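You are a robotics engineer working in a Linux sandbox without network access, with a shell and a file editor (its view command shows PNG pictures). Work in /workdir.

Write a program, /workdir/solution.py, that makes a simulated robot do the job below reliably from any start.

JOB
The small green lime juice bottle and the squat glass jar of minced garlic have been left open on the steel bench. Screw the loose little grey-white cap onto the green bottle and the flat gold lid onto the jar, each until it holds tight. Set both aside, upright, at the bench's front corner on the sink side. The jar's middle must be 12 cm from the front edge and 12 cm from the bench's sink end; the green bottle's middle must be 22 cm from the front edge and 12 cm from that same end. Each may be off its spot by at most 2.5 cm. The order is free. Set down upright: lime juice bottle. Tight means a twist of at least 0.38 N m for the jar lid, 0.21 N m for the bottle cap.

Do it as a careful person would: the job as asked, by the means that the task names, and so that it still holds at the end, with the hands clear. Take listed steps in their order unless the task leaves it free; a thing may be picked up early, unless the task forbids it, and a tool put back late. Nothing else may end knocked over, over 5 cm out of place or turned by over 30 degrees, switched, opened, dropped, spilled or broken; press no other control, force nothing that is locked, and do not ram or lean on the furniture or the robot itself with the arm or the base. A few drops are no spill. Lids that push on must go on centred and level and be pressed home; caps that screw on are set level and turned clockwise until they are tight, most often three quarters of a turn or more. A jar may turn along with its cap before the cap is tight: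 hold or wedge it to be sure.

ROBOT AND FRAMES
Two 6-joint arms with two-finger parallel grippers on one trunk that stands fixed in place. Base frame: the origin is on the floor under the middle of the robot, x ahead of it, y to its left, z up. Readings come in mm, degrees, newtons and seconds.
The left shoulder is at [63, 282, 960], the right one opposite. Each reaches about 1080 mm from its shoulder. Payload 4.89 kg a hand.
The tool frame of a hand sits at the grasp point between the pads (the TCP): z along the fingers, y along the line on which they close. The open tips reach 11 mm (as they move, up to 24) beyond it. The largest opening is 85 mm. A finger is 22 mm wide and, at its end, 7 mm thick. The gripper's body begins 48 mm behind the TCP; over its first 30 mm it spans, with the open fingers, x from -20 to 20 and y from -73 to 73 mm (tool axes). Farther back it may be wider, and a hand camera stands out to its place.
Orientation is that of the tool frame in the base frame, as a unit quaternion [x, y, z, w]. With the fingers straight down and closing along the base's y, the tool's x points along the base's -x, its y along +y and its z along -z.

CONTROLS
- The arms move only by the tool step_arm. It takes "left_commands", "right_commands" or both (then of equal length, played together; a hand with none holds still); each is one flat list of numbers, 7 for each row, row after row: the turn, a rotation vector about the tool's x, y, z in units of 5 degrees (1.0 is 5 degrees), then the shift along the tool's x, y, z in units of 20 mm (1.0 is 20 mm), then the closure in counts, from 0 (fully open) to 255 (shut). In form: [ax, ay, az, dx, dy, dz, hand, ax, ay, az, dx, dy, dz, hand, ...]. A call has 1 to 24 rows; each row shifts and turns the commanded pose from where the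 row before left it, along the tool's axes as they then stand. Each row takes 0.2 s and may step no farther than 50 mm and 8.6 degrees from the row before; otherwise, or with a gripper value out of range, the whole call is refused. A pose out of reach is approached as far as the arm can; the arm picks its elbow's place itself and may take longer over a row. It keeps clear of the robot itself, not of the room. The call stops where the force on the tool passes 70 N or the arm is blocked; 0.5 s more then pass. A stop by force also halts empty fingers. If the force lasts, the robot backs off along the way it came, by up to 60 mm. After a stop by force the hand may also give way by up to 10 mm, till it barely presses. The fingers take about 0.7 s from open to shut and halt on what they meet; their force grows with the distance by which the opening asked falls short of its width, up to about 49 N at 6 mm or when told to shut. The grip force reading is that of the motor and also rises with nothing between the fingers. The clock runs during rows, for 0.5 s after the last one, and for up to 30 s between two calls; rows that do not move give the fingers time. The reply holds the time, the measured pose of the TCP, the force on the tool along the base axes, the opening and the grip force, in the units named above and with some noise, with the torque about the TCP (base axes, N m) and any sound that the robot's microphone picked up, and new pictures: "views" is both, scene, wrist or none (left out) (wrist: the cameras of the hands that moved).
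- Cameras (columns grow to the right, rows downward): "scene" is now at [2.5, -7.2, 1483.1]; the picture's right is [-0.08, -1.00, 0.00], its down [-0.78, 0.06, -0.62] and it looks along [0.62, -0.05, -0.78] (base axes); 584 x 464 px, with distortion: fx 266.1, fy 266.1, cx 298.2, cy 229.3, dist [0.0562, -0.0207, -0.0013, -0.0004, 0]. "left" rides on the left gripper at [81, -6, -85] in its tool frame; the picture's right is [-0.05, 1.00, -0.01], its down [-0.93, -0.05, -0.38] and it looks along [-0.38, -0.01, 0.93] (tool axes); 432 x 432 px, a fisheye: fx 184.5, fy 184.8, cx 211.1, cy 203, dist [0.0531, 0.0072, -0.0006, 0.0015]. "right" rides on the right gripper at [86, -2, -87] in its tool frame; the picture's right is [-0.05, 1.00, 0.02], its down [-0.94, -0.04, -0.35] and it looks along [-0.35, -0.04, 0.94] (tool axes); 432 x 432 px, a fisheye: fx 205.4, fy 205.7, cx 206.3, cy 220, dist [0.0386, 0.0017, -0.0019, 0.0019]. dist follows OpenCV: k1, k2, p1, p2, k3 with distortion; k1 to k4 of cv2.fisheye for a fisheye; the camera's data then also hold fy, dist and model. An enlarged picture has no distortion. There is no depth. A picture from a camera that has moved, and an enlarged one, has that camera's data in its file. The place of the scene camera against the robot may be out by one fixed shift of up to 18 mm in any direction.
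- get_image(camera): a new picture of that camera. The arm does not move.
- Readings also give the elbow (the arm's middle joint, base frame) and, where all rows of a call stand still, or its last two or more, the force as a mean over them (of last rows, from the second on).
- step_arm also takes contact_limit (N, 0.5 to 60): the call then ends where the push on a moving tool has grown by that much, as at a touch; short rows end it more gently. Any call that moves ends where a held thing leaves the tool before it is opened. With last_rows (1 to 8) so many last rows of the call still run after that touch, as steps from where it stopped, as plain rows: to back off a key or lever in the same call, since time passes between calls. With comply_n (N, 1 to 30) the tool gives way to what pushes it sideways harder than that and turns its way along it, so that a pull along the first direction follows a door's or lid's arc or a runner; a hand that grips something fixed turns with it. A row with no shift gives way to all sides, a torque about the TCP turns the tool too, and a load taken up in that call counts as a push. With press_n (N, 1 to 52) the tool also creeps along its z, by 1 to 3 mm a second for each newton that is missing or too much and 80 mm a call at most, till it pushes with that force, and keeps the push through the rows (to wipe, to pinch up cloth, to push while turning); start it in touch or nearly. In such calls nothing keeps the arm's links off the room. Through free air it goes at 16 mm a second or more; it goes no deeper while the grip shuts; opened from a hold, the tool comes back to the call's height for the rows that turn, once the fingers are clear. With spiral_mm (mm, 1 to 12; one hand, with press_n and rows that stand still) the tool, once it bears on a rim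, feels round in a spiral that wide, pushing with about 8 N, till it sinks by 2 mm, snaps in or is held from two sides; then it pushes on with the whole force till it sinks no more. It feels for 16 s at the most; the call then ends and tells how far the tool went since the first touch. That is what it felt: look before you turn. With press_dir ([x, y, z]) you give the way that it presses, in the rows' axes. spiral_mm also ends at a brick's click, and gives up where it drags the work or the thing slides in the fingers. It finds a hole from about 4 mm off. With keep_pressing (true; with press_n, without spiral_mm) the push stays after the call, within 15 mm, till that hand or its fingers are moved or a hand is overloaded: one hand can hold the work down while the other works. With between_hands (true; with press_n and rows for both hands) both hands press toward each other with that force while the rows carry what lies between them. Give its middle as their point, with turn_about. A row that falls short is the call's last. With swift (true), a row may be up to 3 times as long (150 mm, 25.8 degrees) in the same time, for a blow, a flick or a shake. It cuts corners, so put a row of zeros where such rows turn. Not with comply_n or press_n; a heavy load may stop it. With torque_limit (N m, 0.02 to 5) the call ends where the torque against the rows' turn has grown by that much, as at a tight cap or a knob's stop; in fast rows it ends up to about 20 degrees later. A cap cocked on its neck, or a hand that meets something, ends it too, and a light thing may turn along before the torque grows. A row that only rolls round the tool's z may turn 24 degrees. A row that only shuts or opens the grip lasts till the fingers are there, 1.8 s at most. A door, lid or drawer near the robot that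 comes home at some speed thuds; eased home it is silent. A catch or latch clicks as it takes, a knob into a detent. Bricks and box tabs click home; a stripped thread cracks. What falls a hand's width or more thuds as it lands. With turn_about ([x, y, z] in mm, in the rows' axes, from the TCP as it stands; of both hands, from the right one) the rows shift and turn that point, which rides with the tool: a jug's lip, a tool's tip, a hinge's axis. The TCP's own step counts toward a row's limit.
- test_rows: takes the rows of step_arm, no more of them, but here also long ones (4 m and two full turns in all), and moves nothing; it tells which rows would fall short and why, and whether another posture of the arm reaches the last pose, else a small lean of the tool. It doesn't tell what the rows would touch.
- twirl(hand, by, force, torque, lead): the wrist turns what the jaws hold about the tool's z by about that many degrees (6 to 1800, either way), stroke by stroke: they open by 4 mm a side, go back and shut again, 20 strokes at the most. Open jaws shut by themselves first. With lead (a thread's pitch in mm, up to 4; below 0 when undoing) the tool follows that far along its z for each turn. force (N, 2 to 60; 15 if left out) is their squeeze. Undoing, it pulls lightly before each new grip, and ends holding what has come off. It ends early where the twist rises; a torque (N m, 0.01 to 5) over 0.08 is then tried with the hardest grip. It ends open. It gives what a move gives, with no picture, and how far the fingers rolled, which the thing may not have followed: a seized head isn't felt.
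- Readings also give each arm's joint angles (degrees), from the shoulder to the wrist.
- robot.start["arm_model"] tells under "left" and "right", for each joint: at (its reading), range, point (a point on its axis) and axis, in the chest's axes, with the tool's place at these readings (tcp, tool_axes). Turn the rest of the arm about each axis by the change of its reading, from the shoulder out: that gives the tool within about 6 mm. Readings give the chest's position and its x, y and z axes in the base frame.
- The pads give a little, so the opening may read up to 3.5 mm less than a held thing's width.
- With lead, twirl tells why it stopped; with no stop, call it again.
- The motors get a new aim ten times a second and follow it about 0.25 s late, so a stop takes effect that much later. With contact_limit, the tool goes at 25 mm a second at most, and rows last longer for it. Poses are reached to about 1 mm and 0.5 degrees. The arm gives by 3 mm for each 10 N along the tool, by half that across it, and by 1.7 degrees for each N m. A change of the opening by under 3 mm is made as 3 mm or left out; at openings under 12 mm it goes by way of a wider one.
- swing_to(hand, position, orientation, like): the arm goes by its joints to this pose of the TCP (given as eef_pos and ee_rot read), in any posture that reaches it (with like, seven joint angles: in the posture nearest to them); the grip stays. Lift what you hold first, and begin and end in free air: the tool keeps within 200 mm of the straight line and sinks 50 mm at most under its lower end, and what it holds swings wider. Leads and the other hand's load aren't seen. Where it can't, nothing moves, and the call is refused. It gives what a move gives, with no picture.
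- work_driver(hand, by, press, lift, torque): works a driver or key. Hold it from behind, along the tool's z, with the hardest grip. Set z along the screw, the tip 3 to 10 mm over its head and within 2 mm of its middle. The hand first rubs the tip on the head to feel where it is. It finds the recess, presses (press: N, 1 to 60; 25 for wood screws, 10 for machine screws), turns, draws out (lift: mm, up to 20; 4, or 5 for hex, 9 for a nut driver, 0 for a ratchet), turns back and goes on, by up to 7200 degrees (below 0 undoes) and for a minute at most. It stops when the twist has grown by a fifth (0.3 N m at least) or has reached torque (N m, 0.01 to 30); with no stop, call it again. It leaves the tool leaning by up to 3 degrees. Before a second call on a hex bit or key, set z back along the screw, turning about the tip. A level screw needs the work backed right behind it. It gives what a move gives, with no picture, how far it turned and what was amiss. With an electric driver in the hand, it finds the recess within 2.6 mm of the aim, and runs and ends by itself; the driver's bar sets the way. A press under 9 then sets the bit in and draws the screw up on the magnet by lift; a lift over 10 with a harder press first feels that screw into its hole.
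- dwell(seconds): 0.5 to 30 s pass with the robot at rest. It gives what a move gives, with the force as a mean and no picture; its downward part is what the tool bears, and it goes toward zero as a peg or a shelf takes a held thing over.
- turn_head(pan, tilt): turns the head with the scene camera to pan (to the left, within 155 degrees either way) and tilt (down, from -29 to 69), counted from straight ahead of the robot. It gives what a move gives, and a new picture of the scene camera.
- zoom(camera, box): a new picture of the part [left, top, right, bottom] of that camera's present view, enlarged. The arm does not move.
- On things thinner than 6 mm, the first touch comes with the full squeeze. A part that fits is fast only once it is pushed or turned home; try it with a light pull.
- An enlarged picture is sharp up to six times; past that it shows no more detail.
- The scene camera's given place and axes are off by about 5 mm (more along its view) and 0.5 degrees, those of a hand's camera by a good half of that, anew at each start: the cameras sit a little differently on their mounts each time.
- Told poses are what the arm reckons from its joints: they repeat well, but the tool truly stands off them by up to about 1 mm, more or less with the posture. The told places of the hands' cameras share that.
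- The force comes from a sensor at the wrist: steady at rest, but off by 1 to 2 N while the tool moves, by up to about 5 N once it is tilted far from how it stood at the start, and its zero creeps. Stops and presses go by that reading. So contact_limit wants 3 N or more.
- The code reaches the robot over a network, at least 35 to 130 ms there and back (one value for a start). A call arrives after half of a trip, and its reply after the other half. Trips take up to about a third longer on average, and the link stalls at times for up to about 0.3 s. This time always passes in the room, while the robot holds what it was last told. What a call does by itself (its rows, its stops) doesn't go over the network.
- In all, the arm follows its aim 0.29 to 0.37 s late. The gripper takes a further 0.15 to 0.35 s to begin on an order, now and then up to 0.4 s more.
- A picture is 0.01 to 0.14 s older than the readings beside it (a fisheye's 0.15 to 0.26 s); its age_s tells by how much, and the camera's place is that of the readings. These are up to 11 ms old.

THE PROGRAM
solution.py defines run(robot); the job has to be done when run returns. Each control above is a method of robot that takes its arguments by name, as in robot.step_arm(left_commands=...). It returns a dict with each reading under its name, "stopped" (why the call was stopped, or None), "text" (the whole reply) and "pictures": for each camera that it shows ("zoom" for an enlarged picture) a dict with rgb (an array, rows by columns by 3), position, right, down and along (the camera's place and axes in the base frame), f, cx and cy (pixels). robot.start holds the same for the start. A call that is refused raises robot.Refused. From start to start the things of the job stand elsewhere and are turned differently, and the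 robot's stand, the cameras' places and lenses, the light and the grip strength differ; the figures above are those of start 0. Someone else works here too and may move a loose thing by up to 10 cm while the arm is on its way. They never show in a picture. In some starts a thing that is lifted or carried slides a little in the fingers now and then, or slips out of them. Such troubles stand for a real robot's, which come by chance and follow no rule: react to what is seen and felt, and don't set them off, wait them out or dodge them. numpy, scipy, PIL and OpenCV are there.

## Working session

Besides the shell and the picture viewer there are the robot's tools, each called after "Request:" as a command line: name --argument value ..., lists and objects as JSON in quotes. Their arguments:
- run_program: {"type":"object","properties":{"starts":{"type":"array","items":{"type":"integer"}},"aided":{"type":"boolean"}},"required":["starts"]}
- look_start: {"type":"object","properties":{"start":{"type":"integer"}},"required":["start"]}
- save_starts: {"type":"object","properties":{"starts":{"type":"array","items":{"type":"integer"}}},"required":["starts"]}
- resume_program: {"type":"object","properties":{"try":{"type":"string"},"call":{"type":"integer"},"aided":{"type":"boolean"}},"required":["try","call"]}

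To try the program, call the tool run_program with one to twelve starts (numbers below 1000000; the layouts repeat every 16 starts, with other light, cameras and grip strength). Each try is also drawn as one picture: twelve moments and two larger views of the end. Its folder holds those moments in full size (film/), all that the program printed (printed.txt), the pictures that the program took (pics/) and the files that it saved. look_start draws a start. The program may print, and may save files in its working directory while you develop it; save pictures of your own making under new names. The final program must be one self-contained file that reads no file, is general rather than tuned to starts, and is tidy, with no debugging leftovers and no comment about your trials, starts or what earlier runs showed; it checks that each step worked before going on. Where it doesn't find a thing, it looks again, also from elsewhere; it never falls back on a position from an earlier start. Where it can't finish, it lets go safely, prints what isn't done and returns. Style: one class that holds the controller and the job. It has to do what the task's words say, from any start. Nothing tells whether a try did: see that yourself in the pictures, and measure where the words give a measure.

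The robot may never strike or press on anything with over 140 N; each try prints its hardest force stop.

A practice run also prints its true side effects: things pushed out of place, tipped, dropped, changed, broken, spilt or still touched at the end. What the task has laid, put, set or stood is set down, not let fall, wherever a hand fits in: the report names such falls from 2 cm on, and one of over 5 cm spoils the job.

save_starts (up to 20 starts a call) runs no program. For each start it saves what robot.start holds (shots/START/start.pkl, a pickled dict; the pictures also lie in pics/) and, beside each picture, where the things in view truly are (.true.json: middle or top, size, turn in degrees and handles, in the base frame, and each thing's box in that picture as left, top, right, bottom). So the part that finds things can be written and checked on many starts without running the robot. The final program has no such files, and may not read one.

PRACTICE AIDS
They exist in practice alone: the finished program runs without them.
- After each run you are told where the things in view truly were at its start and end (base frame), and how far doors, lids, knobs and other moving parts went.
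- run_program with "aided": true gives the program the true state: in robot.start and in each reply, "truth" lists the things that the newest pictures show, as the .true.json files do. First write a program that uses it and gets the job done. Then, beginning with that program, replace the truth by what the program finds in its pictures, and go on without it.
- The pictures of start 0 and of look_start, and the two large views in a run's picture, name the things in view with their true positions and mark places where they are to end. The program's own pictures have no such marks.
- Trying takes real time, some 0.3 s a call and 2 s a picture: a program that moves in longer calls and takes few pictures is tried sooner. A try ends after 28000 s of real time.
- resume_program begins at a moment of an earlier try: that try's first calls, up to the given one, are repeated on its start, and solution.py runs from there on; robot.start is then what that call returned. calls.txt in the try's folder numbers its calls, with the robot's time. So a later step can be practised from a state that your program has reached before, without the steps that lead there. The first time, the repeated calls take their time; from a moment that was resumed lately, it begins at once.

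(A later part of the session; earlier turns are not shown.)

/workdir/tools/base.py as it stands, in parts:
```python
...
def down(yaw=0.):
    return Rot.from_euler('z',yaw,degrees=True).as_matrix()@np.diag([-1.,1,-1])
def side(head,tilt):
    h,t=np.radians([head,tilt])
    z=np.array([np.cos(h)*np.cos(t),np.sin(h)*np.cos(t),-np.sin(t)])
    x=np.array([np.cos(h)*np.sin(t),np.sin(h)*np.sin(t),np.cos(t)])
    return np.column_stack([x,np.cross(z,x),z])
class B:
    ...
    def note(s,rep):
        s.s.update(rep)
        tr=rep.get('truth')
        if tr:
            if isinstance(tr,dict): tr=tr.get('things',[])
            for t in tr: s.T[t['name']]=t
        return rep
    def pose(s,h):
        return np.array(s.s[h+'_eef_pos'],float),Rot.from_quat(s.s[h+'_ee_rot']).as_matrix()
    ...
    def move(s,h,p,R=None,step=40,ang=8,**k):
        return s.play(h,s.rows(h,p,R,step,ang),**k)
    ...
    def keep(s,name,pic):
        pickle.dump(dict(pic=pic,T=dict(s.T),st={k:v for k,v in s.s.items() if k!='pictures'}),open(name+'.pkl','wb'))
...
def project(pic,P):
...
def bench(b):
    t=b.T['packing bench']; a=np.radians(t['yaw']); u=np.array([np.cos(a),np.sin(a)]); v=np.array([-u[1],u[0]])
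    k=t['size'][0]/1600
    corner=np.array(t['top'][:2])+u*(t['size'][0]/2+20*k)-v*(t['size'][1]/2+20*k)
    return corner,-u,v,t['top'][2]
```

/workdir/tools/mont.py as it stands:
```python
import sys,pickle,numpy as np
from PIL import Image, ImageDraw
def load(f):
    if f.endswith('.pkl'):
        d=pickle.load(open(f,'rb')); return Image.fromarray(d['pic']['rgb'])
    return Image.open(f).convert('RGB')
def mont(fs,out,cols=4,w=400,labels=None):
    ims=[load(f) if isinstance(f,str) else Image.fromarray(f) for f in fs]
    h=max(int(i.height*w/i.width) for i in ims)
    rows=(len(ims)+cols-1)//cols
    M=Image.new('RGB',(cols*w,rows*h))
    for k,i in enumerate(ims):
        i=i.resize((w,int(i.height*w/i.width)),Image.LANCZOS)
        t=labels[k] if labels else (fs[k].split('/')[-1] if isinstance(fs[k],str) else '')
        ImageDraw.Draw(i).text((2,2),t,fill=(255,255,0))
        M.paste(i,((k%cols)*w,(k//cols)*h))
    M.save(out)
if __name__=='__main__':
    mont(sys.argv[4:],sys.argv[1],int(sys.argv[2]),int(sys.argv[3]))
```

Request:
resume_program --try "runs/006_start0" --call 108 --aided true

```text
start 0: the program ran to its end; ended at 170 s after 55 calls; force stops 0; side effects: garlic jar is still touched; garlic jar/cap is still touched; picture: runs/008_start0/film.png
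truly, at the start (base frame, mm): lime juice bottle middle [576.0, 268.0, 920.0], turned 132.0 degrees; garlic jar middle [741.0, 53.0, 899.0], turned -125.0 degrees; packing bench top [894.0, 429.0, 877.0], turned -86.0 degrees; bottle cap middle [615.0, 404.0, 888.0], turned -63.0 degrees; jar lid middle [666.0, -27.0, 882.0], turned -37.0 degrees; returned clamshell lid middle [885.0, 458.0, 940.0], turned to -0.0 degrees (shut 0.0, open 150.0); mouldy strawberry middle [862.0, 438.0, 893.0], turned -167.0 degrees; strawberry middle [880.0, 410.0, 895.0], turned 16.0 degrees; stirring paddle middle [818.0, 70.0, 881.0], turned -84.0 degrees; strawberry middle [853.0, 500.0, 895.0], turned 17.0 degrees; returned clamshell middle [885.0, 458.0, 900.0], turned -73.0 degrees; strawberry middle [917.0, 414.0, 895.0], turned -162.0 degrees; strawberry middle [907.0, 469.0, 895.0], turned 17.0 degrees
truly, at the end (base frame, mm): lime juice bottle middle [576.0, 268.0, 920.0], turned 132.0 degrees; garlic jar middle [573.0, -17.0, 899.0], turned -132.0 degrees; packing bench top [894.0, 429.0, 877.0], turned -86.0 degrees; jar lid middle [573.0, -17.0, 919.0], turned 70.0 degrees; stirring paddle middle [818.0, 70.0, 881.0], turned -84.0 degrees; top supply cabinet drawer middle [812.0, -68.0, 733.0], slid to 0.0 (shut 0.0, open 465.0); watermelon middle [941.0, -59.0, 954.0], turned -86.0 degrees; second supply cabinet drawer middle [812.0, -68.0, 598.0], slid to 0.0 (shut 0.0, open 465.0); colander middle [967.0, 185.0, 938.0], turned -132.0 degrees
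truly, parts that move: returned clamshell lid turns from 0 (shut) to 150 (open) degrees: -0 at the start, -0 to -0 on the way, -0 at the end; top supply cabinet drawer slides from 0 (shut) to 465 (open) mm: 0 at the start, 0 to 0 on the way, 0 at the end; second supply cabinet drawer slides from 0 (shut) to 465 (open) mm: 0 at the start, 0 to 0 on the way, 0 at the end
] -126.0 rel 175.0
turn [574.1, -16.7, 937.7] [0.5, 2.6, -0.3] Mz 0.02 q6 -58.6 920.0 108.0 0 [574.0, -17.0] -126.0 rel 214.0
turn [574.5, -16.6, 937.4] [1.5, 0.9, -0.5] Mz 0.11 q6 -18.6 920.0 68.0 1 [574.0, -17.0] -126.0 rel 254.0
STOP right stopped in row 9 (right hand): the torque grew by the amount asked; th
turn [573.7, -16.9, 937.2] [-0.5, 0.1, -0.3] Mz -0.14 q6 -2.2 919.0 51.0 0 [573.0, -17.0] -127.0 rel 270.0
STOP right stopped in row 4 (right hand): the torque grew by the amount asked; th
slow [573.7, -17.2, 937.1] [0.3, 0.2, -0.4] Mz 0.01 q6 -0.9 919.0 50.0 0 [573.0, -18.0] -128.0 rel 270.0
step [573.7, -17.2, 937.1] [-1.4, -0.5, 0.3] Mz 0.31 q6 -0.4 919.0 49.0 0 [573.0, -17.0] -129.0 rel 270.0
step [573.6, -17.2, 937.1] [-0.6, 0.1, -0.3] Mz 0.58 q6 0.3 919.0 49.0 0 [573.0, -18.0] -129.0 rel 270.0
step [573.5, -17.3, 937.1] [0.0, -0.1, -0.2] Mz 0.76 q6 0.7 919.0 48.0 0 [573.0, -18.0] -129.0 rel 271.0
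step [573.2, -17.3, 937.1] [-1.0, 0.3, 0.0] Mz 0.76 q6 1.7 919.0 48.0 0 [572.0, -18.0] -130.0 rel 270.0
step [573.6, -17.3, 937.1] [-2.0, 0.2, -0.1] Mz 0.67 q6 2.9 919.0 46.0 0 [573.0, -18.0] -132.0 rel 270.0
step [573.2, -17.3, 937.1] [-1.1, -0.6, -0.3] Mz 0.7 q6 3.7 919.0 46.0 0 [572.0, -18.0] -132.0 rel 270.0
step [573.1, -17.2, 937.1] [-0.1, -0.1, -0.6] Mz 0.91 q6 4.4 919.0 45.0 0 [572.0, -18.0] -133.0 rel 270.0
step [573.2, -17.2, 937.1] [0.4, -0.4, -0.5] Mz 1.06 q6 5.1 919.0 44.0 0 [572.0, -18.0] -134.0 rel 270.0
step [573.3, -17.2, 937.1] [0.6, -0.4, -0.7] Mz 1.29 q6 6.1 919.0 43.0 0 [572.0, -18.0] -135.0 rel 270.0
step [573.3, -17.2, 937.1] [0.7, -0.5, -0.4] Mz 1.38 q6 6.7 919.0 43.0 0 [572.0, -18.0] -135.0 rel 270.0
dwell [573.3, -17.2, 937.1] [0.6, -0.5, -0.3] Mz 1.37 q6 6.8 919.0 43.0 0 [572.0, -18.0] -135.0 rel 270.0
open [573.3, -17.3, 937.1] [0.0, 0.5, -0.8] Mz 0.02 q6 9.3 919.0 46.0 0 [573.0, -17.0] -132.0 rel 270.0
regrip [573.3, -17.1, 937.3] [-0.2, 0.6, -0.3] Mz 0.03 q6 9.2 919.0 46.0 0 [573.0, -17.0] -132.0 rel 270.0
STOP right stopped in row 3 (right hand): the torque grew by the amount asked; th
undo 0.1 [573.3, -17.1, 937.3] [-0.1, -0.3, -0.2] Mz 0.16 q6 8.6 919.0 46.0 0 [573.0, -17.0] -132.0 rel 270.0
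undo 0.2 [573.3, -17.0, 937.3] [0.0, 0.5, -0.7] Mz -0.11 q6 1.2 919.0 54.0 0 [573.0, -17.0] -132.0 rel 262.0
undo 0.3 [573.2, -17.0, 937.4] [-0.5, 0.6, -0.4] Mz -0.07 q6 -7.0 919.0 62.0 0 [573.0, -17.0] -132.0 rel 254.0
undo 0.4 [573.2, -17.0, 937.5] [-0.1, 0.6, -0.8] Mz -0.03 q6 -15.1 919.0 70.0 0 [573.0, -17.0] -132.0 rel 246.0
```

```bash
cd /workdir
cat > tools/c1.py <<'E'
def run(robot):
    b=B(robot); rng=np.random.default_rng()
    mount={}
    for h in ['left','right']:
        p,R=b.pose(h); pic=robot.start['pictures'][h]
        mount[h]=dict(pic,position=R.T@(pic['position']-p),**{k:R.T@pic[k] for k in ['right','down','along']})
    def hzoom(h,P,half,name):
        p,R=b.pose(h); u,v=project(mount[h],R.T@(np.array(P)-p))[0]; r=np.radians(half)*mount[h]['f']
        rep=b.note(robot.zoom(camera=h,box=[int(max(0,u-r)),int(max(0,v-r)),int(min(432,u+r)),int(min(432,v+r))]))
        b.keep(name,rep['pictures']['zoom'])
    def over(h,xy,z,yaw):
        R=down(yaw); p=np.array([*xy,0])-R@mount[h]['position']; p[2]=z
        b.move(h,p,R); 
        if np.linalg.norm(b.pose(h)[0]-p)>3: print('short',h,p,b.pose(h)[0])
    b.move('left',[560,330,1240],down()); b.move('right',[560,-330,1240],down())
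    sc=b.note(robot.turn_head(pan=0,tilt=45))['pictures']['scene']; b.keep('scene',sc)
    for i,y in enumerate([390,0,-390]):
        u,v=project(sc,[680,y,900])[0]
        b.keep(f'tile{i}',b.note(robot.zoom(camera='scene',box=[int(u-75),int(v-60),int(u+75),int(v+60)]))['pictures']['zoom'])
    corner,al,inw,z0=bench(b)
    over('right',corner+inw*110+al*110,z0+260,0); hzoom('right',[*(corner+inw*110+al*110),z0],32,'corner')
    b.keep('cornerfull',b.note(robot.get_image(camera='right'))['pictures']['right'])
    over('right',corner+inw*70+al*450,z0+160,0); hzoom('right',[*(corner+inw*70+al*450),z0],32,'edge')
    for n,k in [('jar lid','lid'),('garlic jar','jar'),('lime juice bottle','bottle'),('bottle cap','cap')]:
        c=np.array(b.T[n]['centre'][:2])
        h='right' if k in('lid','jar') and np.linalg.norm(c-[60,-420])<820 else 'left'
        if h=='left': b.move('right',[560,-330,1240],down())
        d=c-[60,420 if h=='left' else -420]; az=np.degrees(np.arctan2(d[1],d[0]))
        e=c+rng.uniform(-20,20,2)
        over(h,e,z0+160,az-90); hzoom(h,[*e,z0],24,k+'_a')
        c=np.array(b.T[n]['centre'][:2])
        over(h,c,z0+160,az); over(h,c,z0+160,az+90); hzoom(h,[*c,z0],24,k+'_b')
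        c=np.array(b.T[n]['centre'][:2])
        b.move(h,[*c,z0+160],down(az)); b.move(h,[*c,z0+120],down(az)); hzoom(h,[*c,b.T[n]['foot_top_z'][1]],20,k+'_c')
        b.move(h,[*c,z0+160],down(az))
E
cat tools/base.py tools/c1.py > solution.py
```

```text
(no output)
```

Request:
run_program --starts '[0,1,2,3,4,5,6,7,8,9,10,11]' --aided true

```text
start 0: the program ran to its end; ended at 75 s after 50 calls; force stops 0; side effects: none; picture: runs/009_start0/film.png
truly, at the start (base frame, mm): lime juice bottle middle [576.0, 268.0, 920.0], turned 132.0 degrees; garlic jar middle [741.0, 53.0, 899.0], turned -125.0 degrees; packing bench top [894.0, 429.0, 877.0], turned -86.0 degrees; bottle cap middle [615.0, 404.0, 888.0], turned -63.0 degrees; jar lid middle [666.0, -27.0, 882.0], turned -37.0 degrees; returned clamshell lid middle [885.0, 458.0, 940.0], turned to -0.0 degrees (shut 0.0, open 150.0); mouldy strawberry middle [862.0, 438.0, 893.0], turned -167.0 degrees; strawberry middle [880.0, 410.0, 895.0], turned 16.0 degrees; stirring paddle middle [818.0, 70.0, 881.0], turned -84.0 degrees; strawberry middle [853.0, 500.0, 895.0], turned 17.0 degrees; returned clamshell middle [885.0, 458.0, 900.0], turned -73.0 degrees; strawberry middle [917.0, 414.0, 895.0], turned -162.0 degrees; strawberry middle [907.0, 469.0, 895.0], turned 17.0 degrees
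truly, at the end (base frame, mm): lime juice bottle middle [576.0, 268.0, 920.0], turned 132.0 degrees; garlic jar middle [741.0, 53.0, 899.0], turned -125.0 degrees; packing bench top [894.0, 429.0, 877.0], turned -86.0 degrees; bottle cap middle [615.0, 404.0, 888.0], turned -63.0 degrees; mouldy strawberry middle [862.0, 438.0, 893.0], turned -167.0 degrees; returned clamshell lid middle [885.0, 458.0, 940.0], turned to -0.0 degrees (shut 0.0, open 150.0); strawberry middle [853.0, 500.0, 895.0], turned 17.0 degrees; strawberry middle [880.0, 410.0, 895.0], turned 16.0 degrees; returned clamshell middle [885.0, 458.0, 900.0], turned -73.0 degrees; strawberry middle [887.0, 503.0, 895.0], turned -165.0 degrees; strawberry middle [907.0, 469.0, 895.0], turned 17.0 degrees; strawberry middle [917.0, 414.0, 895.0], turned -162.0 degrees; empty clamshell lid middle [804.0, 703.0, 940.0], turned to -0.0 degrees (shut 0.0, open 150.0); empty clamshell middle [804.0, 703.0, 900.0], turned -102.0 degrees; stirring paddle middle [818.0, 70.0, 881.0], turned -84.0 degrees; full label roll middle [967.0, 577.0, 907.0], turned -105.0 degrees
truly, parts that move: returned clamshell lid turns from 0 (shut) to 150 (open) degrees: -0 at the start, -0 to -0 on the way, -0 at the end; top supply cabinet drawer slides from 0 (shut) to 465 (open) mm: 0 at the start, 0 to 0 on the way, 0 at the end; second supply cabinet drawer slides from 0 (shut) to 465 (open) mm: 0 at the start, 0 to 0 on the way, 0 at the end; empty clamshell lid turns from 0 (shut) to 150 (open) degrees: -0 at the start, -0 to -0 on the way, -0 at the end

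start 1: the program ran to its end; ended at 73 s after 49 calls; force stops 0; side effects: none; picture: runs/009_start1/film.png
truly, at the start (base frame, mm): lime juice bottle middle [689.0, 209.0, 915.0], turned -70.0 degrees; garlic jar middle [725.0, -48.0, 895.0], turned -120.0 degrees; packing bench top [965.0, 306.0, 873.0], turned -89.0 degrees; jar lid middle [700.0, -143.0, 878.0], turned -92.0 degrees; bottle cap middle [687.0, 307.0, 884.0], turned -130.0 degrees
truly, at the end (base frame, mm): lime juice bottle middle [689.0, 209.0, 915.0], turned -70.0 degrees; garlic jar middle [725.0, -48.0, 895.0], turned -120.0 degrees; packing bench top [965.0, 306.0, 873.0], turned -89.0 degrees; bottle cap middle [687.0, 307.0, 884.0], turned -130.0 degrees; strawberry middle [885.0, 329.0, 891.0], turned -12.0 degrees; mouldy strawberry middle [882.0, 362.0, 889.0], turned 165.0 degrees; returned clamshell lid middle [912.0, 368.0, 936.0], turned to -0.0 degrees (shut 0.0, open 150.0); strawberry middle [920.0, 315.0, 890.0], turned 170.0 degrees; returned clamshell middle [912.0, 368.0, 896.0], turned -101.0 degrees; strawberry middle [904.0, 420.0, 891.0], turned -11.0 degrees; strawberry middle [936.0, 368.0, 891.0], turned -11.0 degrees; strawberry middle [935.0, 406.0, 891.0], turned 167.0 degrees; stirring paddle middle [831.0, -44.0, 877.0], turned -64.0 degrees; jar lid middle [700.0, -143.0, 878.0], turned -92.0 degrees; full label roll middle [1069.0, 466.0, 903.0], turned -101.0 degrees; strawberry middle [1097.0, 339.0, 891.0], turned -175.0 degrees
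truly, parts that move: top supply cabinet drawer slides from 0 (shut) to 461 (open) mm: 0 at the start, 0 to 0 on the way, 0 at the end; second supply cabinet drawer slides from 0 (shut) to 461 (open) mm: 0 at the start, 0 to 0 on the way, 0 at the end; returned clamshell lid turns from 0 (shut) to 150 (open) degrees: -0 at the start, -0 to -0 on the way, -0 at the end; empty clamshell lid turns from 0 (shut) to 150 (open) degrees: -0 at the start, -0 to -0 on the way, -0 at the end

start 2: the program ran to its end; ended at 75 s after 50 calls; force stops 0; side effects: none; picture: runs/009_start2/film.png
truly, at the start (base frame, mm): lime juice bottle middle [763.0, 365.0, 926.0], turned -118.0 degrees; garlic jar middle [649.0, 216.0, 906.0], turned 104.0 degrees; packing bench top [920.0, 451.0, 884.0], turned -85.0 degrees; bottle cap middle [660.0, 424.0, 896.0], turned -83.0 degrees; jar lid middle [673.0, -15.0, 889.0], turned -43.0 degrees
truly, at the end (base frame, mm): lime juice bottle middle [763.0, 365.0, 926.0], turned -118.0 degrees; garlic jar middle [649.0, 216.0, 906.0], turned 104.0 degrees; packing bench top [920.0, 451.0, 884.0], turned -85.0 degrees; bottle cap middle [660.0, 424.0, 896.0], turned -83.0 degrees; strawberry middle [808.0, 532.0, 903.0], turned 58.0 degrees; returned clamshell lid middle [860.0, 520.0, 948.0], turned to -0.0 degrees (shut 0.0, open 150.0); mouldy strawberry middle [855.0, 490.0, 901.0], turned -126.0 degrees; strawberry middle [832.0, 556.0, 903.0], turned -123.0 degrees; returned clamshell middle [860.0, 520.0, 908.0], turned -32.0 degrees; strawberry middle [887.0, 481.0, 903.0], turned 57.0 degrees; strawberry middle [869.0, 544.0, 903.0], turned 58.0 degrees; strawberry middle [913.0, 509.0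, 902.0], turned -120.0 degrees; stirring paddle middle [835.0, 141.0, 889.0], turned -71.0 degrees; empty clamshell lid middle [933.0, 725.0, 948.0], turned to -0.0 degrees (shut 0.0, open 150.0); strawberry middle [1050.0, 493.0, 903.0], turned -171.0 degrees; strawberry middle [1063.0, 457.0, 903.0], turned -12.0 degrees
truly, parts that move: top supply cabinet drawer slides from 0 (shut) to 465 (open) mm: 0 at the start, 0 to 0 on the way, 0 at the end; second supply cabinet drawer slides from 0 (shut) to 465 (open) mm: 0 at the start, 0 to 0 on the way, 0 at the end; returned clamshell lid turns from 0 (shut) to 150 (open) degrees: -0 at the start, -0 to -0 on the way, -0 at the end; empty clamshell lid turns from 0 (shut) to 150 (open) degrees: -0 at the start, -0 to -0 on the way, -0 at the end

start 3: the program ran to its end; ended at 70 s after 50 calls; force stops 0; side effects: none; picture: runs/009_start3/film.png
truly, at the start (base frame, mm): lime juice bottle middle [607.0, 224.0, 929.0], turned -62.0 degrees; garlic jar middle [781.0, 153.0, 910.0], turned 129.0 degrees; packing bench top [974.0, 298.0, 886.0], turned -95.0 degrees; bottle cap middle [702.0, 316.0, 897.0], turned -37.0 degrees; strawberry middle [890.0, 362.0, 905.0], turned 44.0 degrees; jar lid middle [668.0, -121.0, 891.0], turned -101.0 degrees; returned clamshell lid middle [937.0, 338.0, 949.0], turned to -0.0 degrees (shut 0.0, open 150.0); strawberry middle [919.0, 380.0, 904.0], turned -137.0 degrees; mouldy strawberry middle [926.0, 310.0, 903.0], turned -140.0 degrees; returned clamshell middle [937.0, 338.0, 909.0], turned -46.0 degrees; strawberry middle [952.0, 358.0, 904.0], turned 44.0 degrees; strawberry middle [955.0, 293.0, 905.0], turned 43.0 degrees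; strawberry middle [986.0, 314.0, 904.0], turned -135.0 degrees
truly, at the end (base frame, mm): lime juice bottle middle [607.0, 224.0, 929.0], turned -62.0 degrees; garlic jar middle [781.0, 153.0, 910.0], turned 129.0 degrees; packing bench top [974.0, 298.0, 886.0], turned -95.0 degrees; bottle cap middle [702.0, 316.0, 897.0], turned -37.0 degrees; strawberry middle [890.0, 362.0, 905.0], turned 44.0 degrees; returned clamshell lid middle [937.0, 338.0, 949.0], turned to -0.0 degrees (shut 0.0, open 150.0); mouldy strawberry middle [926.0, 310.0, 903.0], turned -140.0 degrees; strawberry middle [919.0, 380.0, 904.0], turned -137.0 degrees; returned clamshell middle [937.0, 338.0, 909.0], turned -46.0 degrees; strawberry middle [952.0, 358.0, 904.0], turned 44.0 degrees; strawberry middle [955.0, 293.0, 905.0], turned 43.0 degrees; strawberry middle [986.0, 314.0, 904.0], turned -135.0 degrees; empty clamshell lid middle [1001.0, 527.0, 949.0], turned to -0.0 degrees (shut 0.0, open 150.0); empty clamshell middle [1001.0, 527.0, 909.0], turned -106.0 degrees; colander middle [1017.0, 110.0, 947.0], turned -101.0 degrees; stirring paddle middle [808.0, -74.0, 890.0], turned -109.0 degrees
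truly, parts that move: returned clamshell lid turns from 0 (shut) to 150 (open) degrees: -0 at the start, -0 to -0 on the way, -0 at the end; top supply cabinet drawer slides from 0 (shut) to 466 (open) mm: 0 at the start, 0 to 0 on the way, 0 at the end; second supply cabinet drawer slides from 0 (shut) to 466 (open) mm: 0 at the start, 0 to 0 on the way, 0 at the end; empty clamshell lid turns from 0 (shut) to 150 (open) degrees: -0 at the start, -0 to -0 on the way, -0 at the end

start 4: the program ran to its end; ended at 70 s after 49 calls; force stops 0; side effects: none; picture: runs/009_start4/film.png
truly, at the start (base frame, mm): lime juice bottle middle [650.0, 270.0, 946.0], turned -173.0 degrees; garlic jar middle [584.0, 86.0, 927.0], turned 70.0 degrees; packing bench top [905.0, 356.0, 904.0], turned -89.0 degrees; jar lid middle [623.0, -99.0, 909.0], turned -102.0 degrees; bottle cap middle [620.0, 338.0, 915.0], turned -136.0 degrees; returned clamshell lid middle [835.0, 412.0, 969.0], turned to -0.0 degrees (shut 0.0, open 150.0); mouldy strawberry middle [815.0, 388.0, 921.0], turned -157.0 degrees; strawberry middle [796.0, 450.0, 923.0], turned 27.0 degrees; strawberry middle [838.0, 363.0, 923.0], turned 26.0 degrees; returned clamshell middle [835.0, 412.0, 928.0], turned -63.0 degrees; strawberry middle [830.0, 458.0, 923.0], turned -155.0 degrees; strawberry middle [855.0, 428.0, 922.0], turned 27.0 degrees
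truly, at the end (base frame, mm): lime juice bottle middle [650.0, 270.0, 946.0], turned -173.0 degrees; garlic jar middle [584.0, 86.0, 927.0], turned 70.0 degrees; packing bench top [905.0, 356.0, 904.0], turned -89.0 degrees; bottle cap middle [620.0, 338.0, 915.0], turned -136.0 degrees; returned clamshell lid middle [835.0, 412.0, 969.0], turned to -0.0 degrees (shut 0.0, open 150.0); mouldy strawberry middle [815.0, 388.0, 921.0], turned -157.0 degrees; strawberry middle [796.0, 450.0, 923.0], turned 27.0 degrees; strawberry middle [838.0, 363.0, 923.0], turned 26.0 degrees; returned clamshell middle [835.0, 412.0, 928.0], turned -63.0 degrees; strawberry middle [830.0, 458.0, 923.0], turned -155.0 degrees; strawberry middle [855.0, 428.0, 922.0], turned 27.0 degrees; strawberry middle [875.0, 374.0, 922.0], turned -152.0 degrees; stirring paddle middle [790.0, -4.0, 908.0], turned -89.0 degrees; jar lid middle [623.0, -99.0, 909.0], turned -102.0 degrees; empty clamshell lid middle [893.0, 670.0, 969.0], turned to -0.0 degrees (shut 0.0, open 150.0); strawberry middle [1040.0, 389.0, 923.0], turned -175.0 degrees
truly, parts that move: returned clamshell lid turns from 0 (shut) to 150 (open) degrees: -0 at the start, -0 to -0 on the way, -0 at the end; top supply cabinet drawer slides from 0 (shut) to 475 (open) mm: 0 at the start, 0 to 0 on the way, 0 at the end; empty clamshell lid turns from 0 (shut) to 150 (open) degrees: -0 at the start, -0 to -0 on the way, -0 at the end

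start 5: the program ran to its end; ended at 71 s after 49 calls; force stops 0; side effects: none; picture: runs/009_start5/film.png
truly, at the start (base frame, mm): lime juice bottle middle [677.0, 192.0, 908.0], turned -44.0 degrees; garlic jar middle [520.0, -19.0, 890.0], turned -65.0 degrees; packing bench top [899.0, 297.0, 867.0], turned -89.0 degrees; bottle cap middle [629.0, 288.0, 878.0], turned -30.0 degrees; jar lid middle [638.0, -137.0, 872.0], turned -101.0 degrees; stirring paddle middle [741.0, -45.0, 871.0], turned -93.0 degrees; returned clamshell lid middle [849.0, 350.0, 931.0], turned to -0.0 degrees (shut 0.0, open 150.0); mouldy strawberry middle [832.0, 325.0, 883.0], turned -152.0 degrees; strawberry middle [807.0, 383.0, 885.0], turned 33.0 degrees; strawberry middle [857.0, 304.0, 885.0], turned 31.0 degrees; returned clamshell middle [849.0, 350.0, 891.0], turned -57.0 degrees
truly, at the end (base frame, mm): lime juice bottle middle [677.0, 192.0, 908.0], turned -44.0 degrees; garlic jar middle [520.0, -19.0, 890.0], turned -65.0 degrees; packing bench top [899.0, 297.0, 867.0], turned -89.0 degrees; bottle cap middle [629.0, 288.0, 878.0], turned -30.0 degrees; strawberry middle [807.0, 383.0, 885.0], turned 33.0 degrees; returned clamshell lid middle [849.0, 350.0, 931.0], turned to -0.0 degrees (shut 0.0, open 150.0); mouldy strawberry middle [832.0, 325.0, 883.0], turned -152.0 degrees; strawberry middle [857.0, 304.0, 885.0], turned 31.0 degrees; returned clamshell middle [849.0, 350.0, 891.0], turned -57.0 degrees; strawberry middle [840.0, 394.0, 885.0], turned -149.0 degrees; strawberry middle [867.0, 367.0, 885.0], turned 33.0 degrees; strawberry middle [891.0, 318.0, 885.0], turned -146.0 degrees; stirring paddle middle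 [741.0, -45.0, 871.0], turned -93.0 degrees; empty clamshell lid middle [925.0, 539.0, 932.0], turned to -0.0 degrees (shut 0.0, open 150.0); empty clamshell middle [925.0, 539.0, 891.0], turned -62.0 degrees; jar lid middle [638.0, -137.0, 872.0], turned -101.0 degrees
truly, parts that move: returned clamshell lid turns from 0 (shut) to 150 (open) degrees: -0 at the start, -0 to -0 on the way, -0 at the end; top supply cabinet drawer slides from 0 (shut) to 460 (open) mm: 0 at the start, 0 to 0 on the way, 0 at the end; second supply cabinet drawer slides from 0 (shut) to 460 (open) mm: 0 at the start, 0 to 0 on the way, 0 at the end; empty clamshell lid turns from 0 (shut) to 150 (open) degrees: -0 at the start, -0 to -0 on the way, -0 at the end

start 6: the program ran to its end; ended at 69 s after 50 calls; force stops 0; side effects: none; picture: runs/009_start6/film.png
truly, at the start (base frame, mm): lime juice bottle middle [748.0, 367.0, 971.0], turned 105.0 degrees; garlic jar middle [745.0, 246.0, 952.0], turned 161.0 degrees; packing bench top [944.0, 442.0, 927.0], turned -84.0 degrees; bottle cap middle [656.0, 418.0, 938.0], turned -30.0 degrees
truly, at the end (base frame, mm): lime juice bottle middle [748.0, 367.0, 971.0], turned 105.0 degrees; garlic jar middle [745.0, 246.0, 952.0], turned 161.0 degrees; packing bench top [944.0, 442.0, 927.0], turned -84.0 degrees; bottle cap middle [656.0, 418.0, 938.0], turned -30.0 degrees; mouldy strawberry middle [896.0, 467.0, 944.0], turned -177.0 degrees; returned clamshell lid middle [923.0, 484.0, 994.0], turned to -0.0 degrees (shut 0.0, open 150.0); strawberry middle [910.0, 435.0, 946.0], turned 7.0 degrees; strawberry middle [897.0, 533.0, 946.0], turned 8.0 degrees; returned clamshell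 middle [923.0, 484.0, 951.0], turned -82.0 degrees; strawberry middle [949.0, 433.0, 945.0], turned -171.0 degrees; strawberry middle [948.0, 492.0, 946.0], turned 8.0 degrees; strawberry middle [934.0, 530.0, 946.0], turned -174.0 degrees; stirring paddle middle [837.0, 74.0, 931.0], turned -103.0 degrees; jar lid middle [717.0, -43.0, 932.0], turned -76.0 degrees
truly, parts that move: top supply cabinet drawer slides from 0 (shut) to 489 (open) mm: 0 at the start, 0 to 0 on the way, 0 at the end; second supply cabinet drawer slides from 0 (shut) to 489 (open) mm: 0 at the start, 0 to 0 on the way, 0 at the end; returned clamshell lid turns from 0 (shut) to 150 (open) degrees: -0 at the start, -0 to -0 on the way, -0 at the end; empty clamshell lid turns from 0 (shut) to 150 (open) degrees: -0 at the start, -0 to -0 on the way, -0 at the end

start 7: the program ran to its end; ended at 75 s after 50 calls; force stops 0; side effects: none; picture: runs/009_start7/film.png
truly, at the start (base frame, mm): lime juice bottle middle [600.0, 180.0, 933.0], turned 125.0 degrees; garlic jar middle [735.0, 131.0, 915.0], turned 90.0 degrees; packing bench top [973.0, 408.0, 891.0], turned -88.0 degrees
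truly, at the end (base frame, mm): lime juice bottle middle [600.0, 180.0, 933.0], turned 125.0 degrees; garlic jar middle [735.0, 131.0, 915.0], turned 90.0 degrees; packing bench top [973.0, 408.0, 891.0], turned -88.0 degrees; bottle cap middle [698.0, 388.0, 902.0], turned -58.0 degrees; strawberry middle [895.0, 422.0, 911.0], turned -24.0 degrees; mouldy strawberry middle [899.0, 455.0, 909.0], turned 153.0 degrees; returned clamshell lid middle [929.0, 456.0, 958.0], turned to -0.0 degrees (shut 0.0, open 150.0); strawberry middle [927.0, 401.0, 910.0], turned 159.0 degrees; returned clamshell middle [929.0, 456.0, 916.0], turned -112.0 degrees; strawberry middle [932.0, 510.0, 911.0], turned -22.0 degrees; strawberry middle [955.0, 451.0, 910.0], turned -22.0 degrees; strawberry middle [961.0, 490.0, 911.0], turned 156.0 degrees; stirring paddle middle [853.0, 17.0, 896.0], turned -120.0 degrees; strawberry middle [1107.0, 445.0, 911.0], turned -174.0 degrees; strawberry middle [1119.0, 407.0, 911.0], turned -15.0 degrees; strawberry middle [1119.0, 363.0, 910.0], turned 15.0 degrees
truly, parts that move: top supply cabinet drawer slides from 0 (shut) to 475 (open) mm: 0 at the start, 0 to 0 on the way, 0 at the end; second supply cabinet drawer slides from 0 (shut) to 475 (open) mm: 0 at the start, 0 to 0 on the way, 0 at the end; returned clamshell lid turns from 0 (shut) to 150 (open) degrees: -0 at the start, -0 to -0 on the way, -0 at the end; empty clamshell lid turns from 0 (shut) to 150 (open) degrees: -0 at the start, -0 to -0 on the way, -0 at the end

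start 8: the program ran to its end; ended at 76 s after 50 calls; force stops 0; side effects: none; picture: runs/009_start8/film.png
truly, at the start (base frame, mm): lime juice bottle middle [548.0, 206.0, 953.0], turned 89.0 degrees; garlic jar middle [663.0, 156.0, 933.0], turned 49.0 degrees; packing bench top [961.0, 336.0, 909.0], turned -92.0 degrees; jar lid middle [654.0, -107.0, 914.0], turned -37.0 degrees; bottle cap middle [679.0, 333.0, 921.0], turned -82.0 degrees
truly, at the end (base frame, mm): lime juice bottle middle [548.0, 206.0, 953.0], turned 89.0 degrees; garlic jar middle [663.0, 156.0, 933.0], turned 49.0 degrees; packing bench top [961.0, 336.0, 909.0], turned -92.0 degrees; bottle cap middle [679.0, 333.0, 921.0], turned -82.0 degrees; strawberry middle [876.0, 332.0, 928.0], turned -32.0 degrees; mouldy strawberry middle [884.0, 364.0, 926.0], turned 145.0 degrees; returned clamshell lid middle [915.0, 361.0, 976.0], turned to -0.0 degrees (shut 0.0, open 150.0); strawberry middle [905.0, 306.0, 927.0], turned 151.0 degrees; returned clamshell middle [915.0, 361.0, 934.0], turned -121.0 degrees; strawberry middle [926.0, 414.0, 928.0], turned -30.0 degrees; strawberry middle [939.0, 352.0, 928.0], turned -31.0 degrees; strawberry middle [951.0, 390.0, 928.0], turned 148.0 degrees; stirring paddle middle [787.0, 7.0, 913.0], turned -41.0 degrees; jar lid middle [654.0, -107.0, 914.0], turned -37.0 degrees; empty clamshell lid middle [953.0, 647.0, 976.0], turned to -0.0 degrees (shut 0.0, open 150.0); full label roll middle [1069.0, 475.0, 940.0], turned -58.0 degrees
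truly, parts that move: returned clamshell lid turns from 0 (shut) to 150 (open) degrees: -0 at the start, -0 to -0 on the way, -0 at the end; top supply cabinet drawer slides from 0 (shut) to 475 (open) mm: 0 at the start, 0 to 0 on the way, 0 at the end; second supply cabinet drawer slides from 0 (shut) to 475 (open) mm: 0 at the start, 0 to 0 on the way, 0 at the end; empty clamshell lid turns from 0 (shut) to 150 (open) degrees: -0 at the start, -0 to -0 on the way, -0 at the end

start 9: the program ran to its end; ended at 73 s after 50 calls; force stops 0; side effects: none; picture: runs/009_start9/film.png
truly, at the start (base frame, mm): lime juice bottle middle [810.0, 244.0, 964.0], turned 147.0 degrees; garlic jar middle [685.0, 189.0, 942.0], turned -174.0 degrees; packing bench top [978.0, 410.0, 918.0], turned -88.0 degrees; bottle cap middle [690.0, 411.0, 930.0], turned -106.0 degrees; jar lid middle [693.0, -64.0, 924.0], turned -140.0 degrees
truly, at the end (base frame, mm): lime juice bottle middle [810.0, 244.0, 964.0], turned 147.0 degrees; garlic jar middle [685.0, 189.0, 942.0], turned -174.0 degrees; packing bench top [978.0, 410.0, 918.0], turned -88.0 degrees; bottle cap middle [690.0, 411.0, 930.0], turned -106.0 degrees; mouldy strawberry middle [900.0, 469.0, 936.0], turned 177.0 degrees; strawberry middle [910.0, 435.0, 938.0], turned 0.0 degrees; returned clamshell lid middle [928.0, 482.0, 989.0], turned to -0.0 degrees (shut 0.0, open 150.0); strawberry middle [908.0, 535.0, 938.0], turned 2.0 degrees; returned clamshell middle [928.0, 482.0, 944.0], turned -88.0 degrees; strawberry middle [949.0, 430.0, 937.0], turned -177.0 degrees; strawberry middle [954.0, 488.0, 937.0], turned 2.0 degrees; strawberry middle [944.0, 528.0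, 938.0], turned -180.0 degrees; empty clamshell lid middle [918.0, 703.0, 989.0], turned to -0.0 degrees (shut 0.0, open 150.0); stirring paddle middle [875.0, 86.0, 923.0], turned -89.0 degrees; empty clamshell middle [918.0, 703.0, 944.0], turned -103.0 degrees; jar lid middle [693.0, -64.0, 924.0], turned -140.0 degrees
truly, parts that move: top supply cabinet drawer slides from 0 (shut) to 489 (open) mm: 0 at the start, 0 to 0 on the way, 0 at the end; returned clamshell lid turns from 0 (shut) to 150 (open) degrees: -0 at the start, -0 to -0 on the way, -0 at the end; empty clamshell lid turns from 0 (shut) to 150 (open) degrees: -0 at the start, -0 to -0 on the way, -0 at the end
short left [ 887.35974822  224.06169048 1078.        ] [ 883.2  222.  1077.8]

start 10: the program ran to its end; ended at 72 s after 50 calls; force stops 0; side effects: none; picture: runs/009_start10/film.png
truly, at the start (base frame, mm): lime juice bottle middle [757.0, 385.0, 941.0], turned 136.0 degrees; garlic jar middle [757.0, 262.0, 921.0], turned -122.0 degrees; packing bench top [937.0, 460.0, 897.0], turned -86.0 degrees; bottle cap middle [666.0, 439.0, 909.0], turned -44.0 degrees; jar lid middle [678.0, -7.0, 902.0], turned -32.0 degrees
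truly, at the end (base frame, mm): lime juice bottle middle [757.0, 385.0, 941.0], turned 136.0 degrees; garlic jar middle [757.0, 262.0, 921.0], turned -122.0 degrees; packing bench top [937.0, 460.0, 897.0], turned -86.0 degrees; bottle cap middle [666.0, 439.0, 909.0], turned -44.0 degrees; strawberry middle [864.0, 449.0, 916.0], turned -22.0 degrees; mouldy strawberry middle [867.0, 483.0, 914.0], turned 155.0 degrees; returned clamshell lid middle [898.0, 484.0, 966.0], turned to -0.0 degrees (shut 0.0, open 150.0); strawberry middle [897.0, 429.0, 916.0], turned 160.0 degrees; returned clamshell middle [898.0, 484.0, 923.0], turned -111.0 degrees; strawberry middle [899.0, 539.0, 916.0], turned -21.0 degrees; strawberry middle [923.0, 480.0, 916.0], turned -21.0 degrees; strawberry middle [929.0, 519.0, 916.0], turned 157.0 degrees; strawberry middle [1051.0, 482.0, 916.0], turned -166.0 degrees; full label roll middle [1017.0, 628.0, 928.0], turned -91.0 degrees; strawberry middle [1052.0, 535.0, 916.0], turned -15.0 degrees; empty clamshell lid middle [880.0, 792.0, 966.0], turned to -0.0 degrees (shut 0.0, open 150.0)
truly, parts that move: top supply cabinet drawer slides from 0 (shut) to 475 (open) mm: 0 at the start, 0 to 0 on the way, 0 at the end; second supply cabinet drawer slides from 0 (shut) to 475 (open) mm: 0 at the start, 0 to 0 on the way, 0 at the end; returned clamshell lid turns from 0 (shut) to 150 (open) degrees: -0 at the start, -0 to -0 on the way, -0 at the end; empty clamshell lid turns from 0 (shut) to 150 (open) degrees: -0 at the start, -0 to -0 on the way, -0 at the end

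start 11: the program crashed; ended at 6 s after 6 calls; force stops 0; side effects: none; picture: runs/009_start11/film.png
truly, at the start (base frame, mm): lime juice bottle middle [860.0, 235.0, 962.0], turned -46.0 degrees; garlic jar middle [786.0, -19.0, 942.0], turned -46.0 degrees; jar lid middle [709.0, -110.0, 923.0], turned -104.0 degrees
truly, at the end (base frame, mm): lime juice bottle middle [860.0, 235.0, 962.0], turned -46.0 degrees; garlic jar middle [786.0, -19.0, 942.0], turned -46.0 degrees; packing bench top [1008.0, 339.0, 917.0], turned -91.0 degrees; bottle cap middle [717.0, 333.0, 929.0], turned -91.0 degrees; jar lid middle [709.0, -110.0, 923.0], turned -104.0 degrees
Traceback (most recent call last):
  File "solution.py", line 97, in run
    corner,al,inw,z0=bench(b)
                     ~~~~~^^^
  File "solution.py", line 74, in bench
    t=b.T['packing bench']; a=np.radians(t['yaw']); u=np.array([np.cos(a),np.sin(a)]); v=np.array([-u[1],u[0]])
      ~~~^^^^^^^^^^^^^^^^^
KeyError: 'packing bench'
```

```bash
cd /workdir; F=""; for s in 1 2 4 6 9; do for n in lid_a jar_b bottle_b cap_a cap_b corner; do F="$F runs/009_start$s/$n.pkl"; done; done; python3 tools/mont.py pics/m.png 6 280 $F
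```

```text
(no output)
```

View /workdir/pics/m.png

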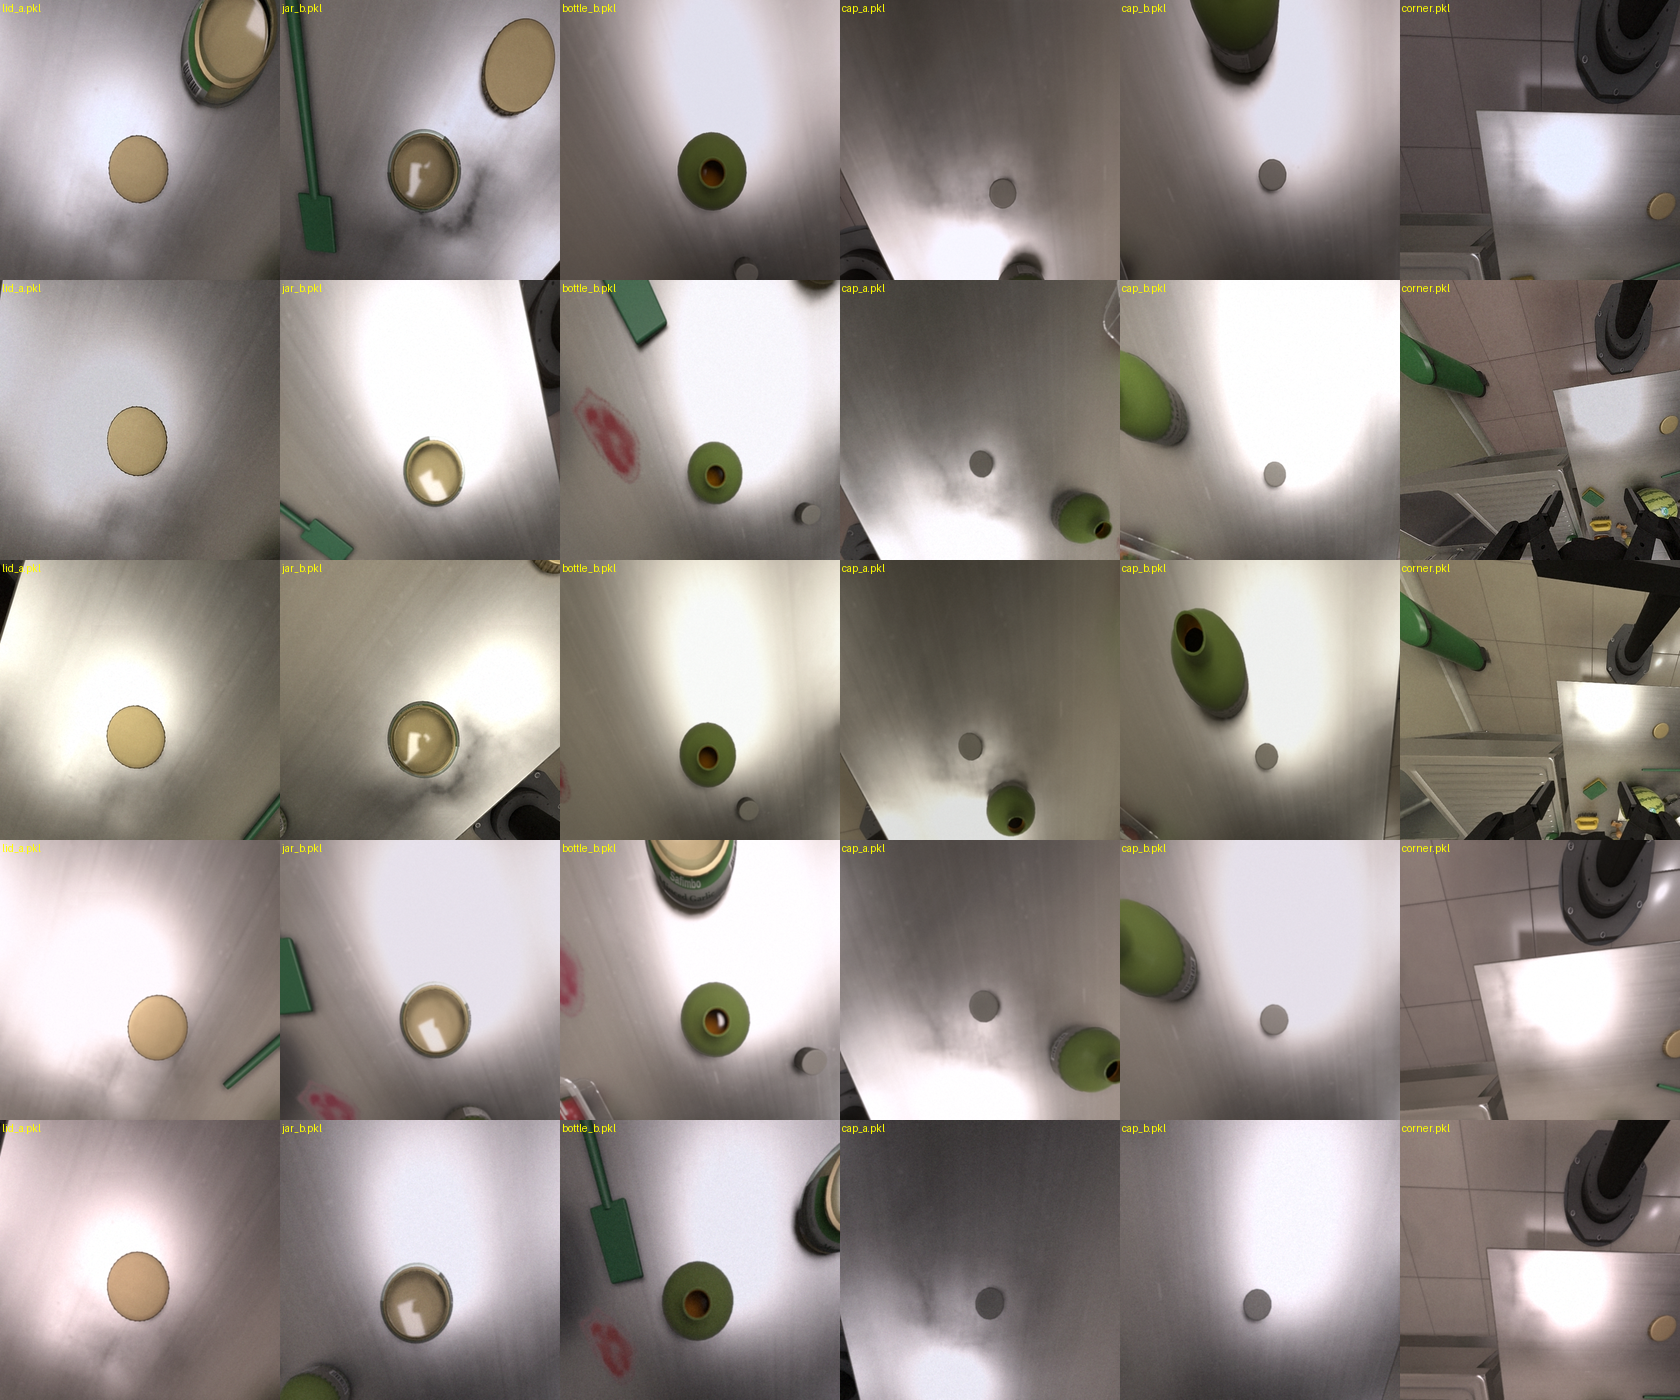

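```bash
cd /workdir && cat > /tmp/a.py <<'E'
import sys,json; sys.path.insert(0,'tools')
from base import *
from mont import mont
import cv2
def rect(pic,c,z,hx,hy,res):
    xs=np.arange(c[0]+hx,c[0]-hx,-res); ys=np.arange(c[1]+hy,c[1]-hy,-res)
    Y,X=np.meshgrid(ys,xs)
    uv=project(pic,np.column_stack([X.ravel(),Y.ravel(),np.full(X.size,z)])).astype(np.float32).reshape(*X.shape,2)
    h,w=pic['rgb'].shape[:2]
    wt=np.clip(np.minimum(np.minimum(uv[...,0],w-1-uv[...,0]),np.minimum(uv[...,1],h-1-uv[...,1])),0,None)
    return cv2.remap(pic['rgb'],uv[...,0],uv[...,1],cv2.INTER_CUBIC),wt
out=[]
for s,n in [(1,'jar_b'),(2,'jar_b'),(4,'jar_a'),(6,'jar_b'),(9,'jar_a')]:
    d=pickle.load(open(f'runs/009_start{s}/{n}.pkl','rb')); t=d['T']['garlic jar']
    im,_=rect(d['pic'],t['centre'],t['foot_top_z'][1],40,40,.25); out.append(im); print(d['pic']['f'],t['size'])
A=np.hstack(out); out=[]
for s in [1,2,6,9]:
    acc=0;W=1e-6
    for i in range(3):
        d=pickle.load(open(f'runs/009_start{s}/tile{i}.pkl','rb')); z=d['T']['packing bench']['top'][2]
        im,w=rect(d['pic'],(720,0),z,300,640,1.6); acc=acc+im*w[...,None]; W=W+w
    out.append((acc/W[...,None]).astype(np.uint8))
B_=np.vstack([np.hstack(out[:2]),np.hstack(out[2:])])
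cv2.imwrite('pics/m.png',np.vstack([A,B_])[...,::-1])
E
python3 /tmp/a.py
```

```text
361.7 [60.0, 60.0, 44.0]
295.2 [64.0, 64.0, 44.0]
354.5 [66.0, 66.0, 48.0]
349.3 [64.0, 64.0, 50.0]
326.4 [66.0, 66.0, 49.0]
```

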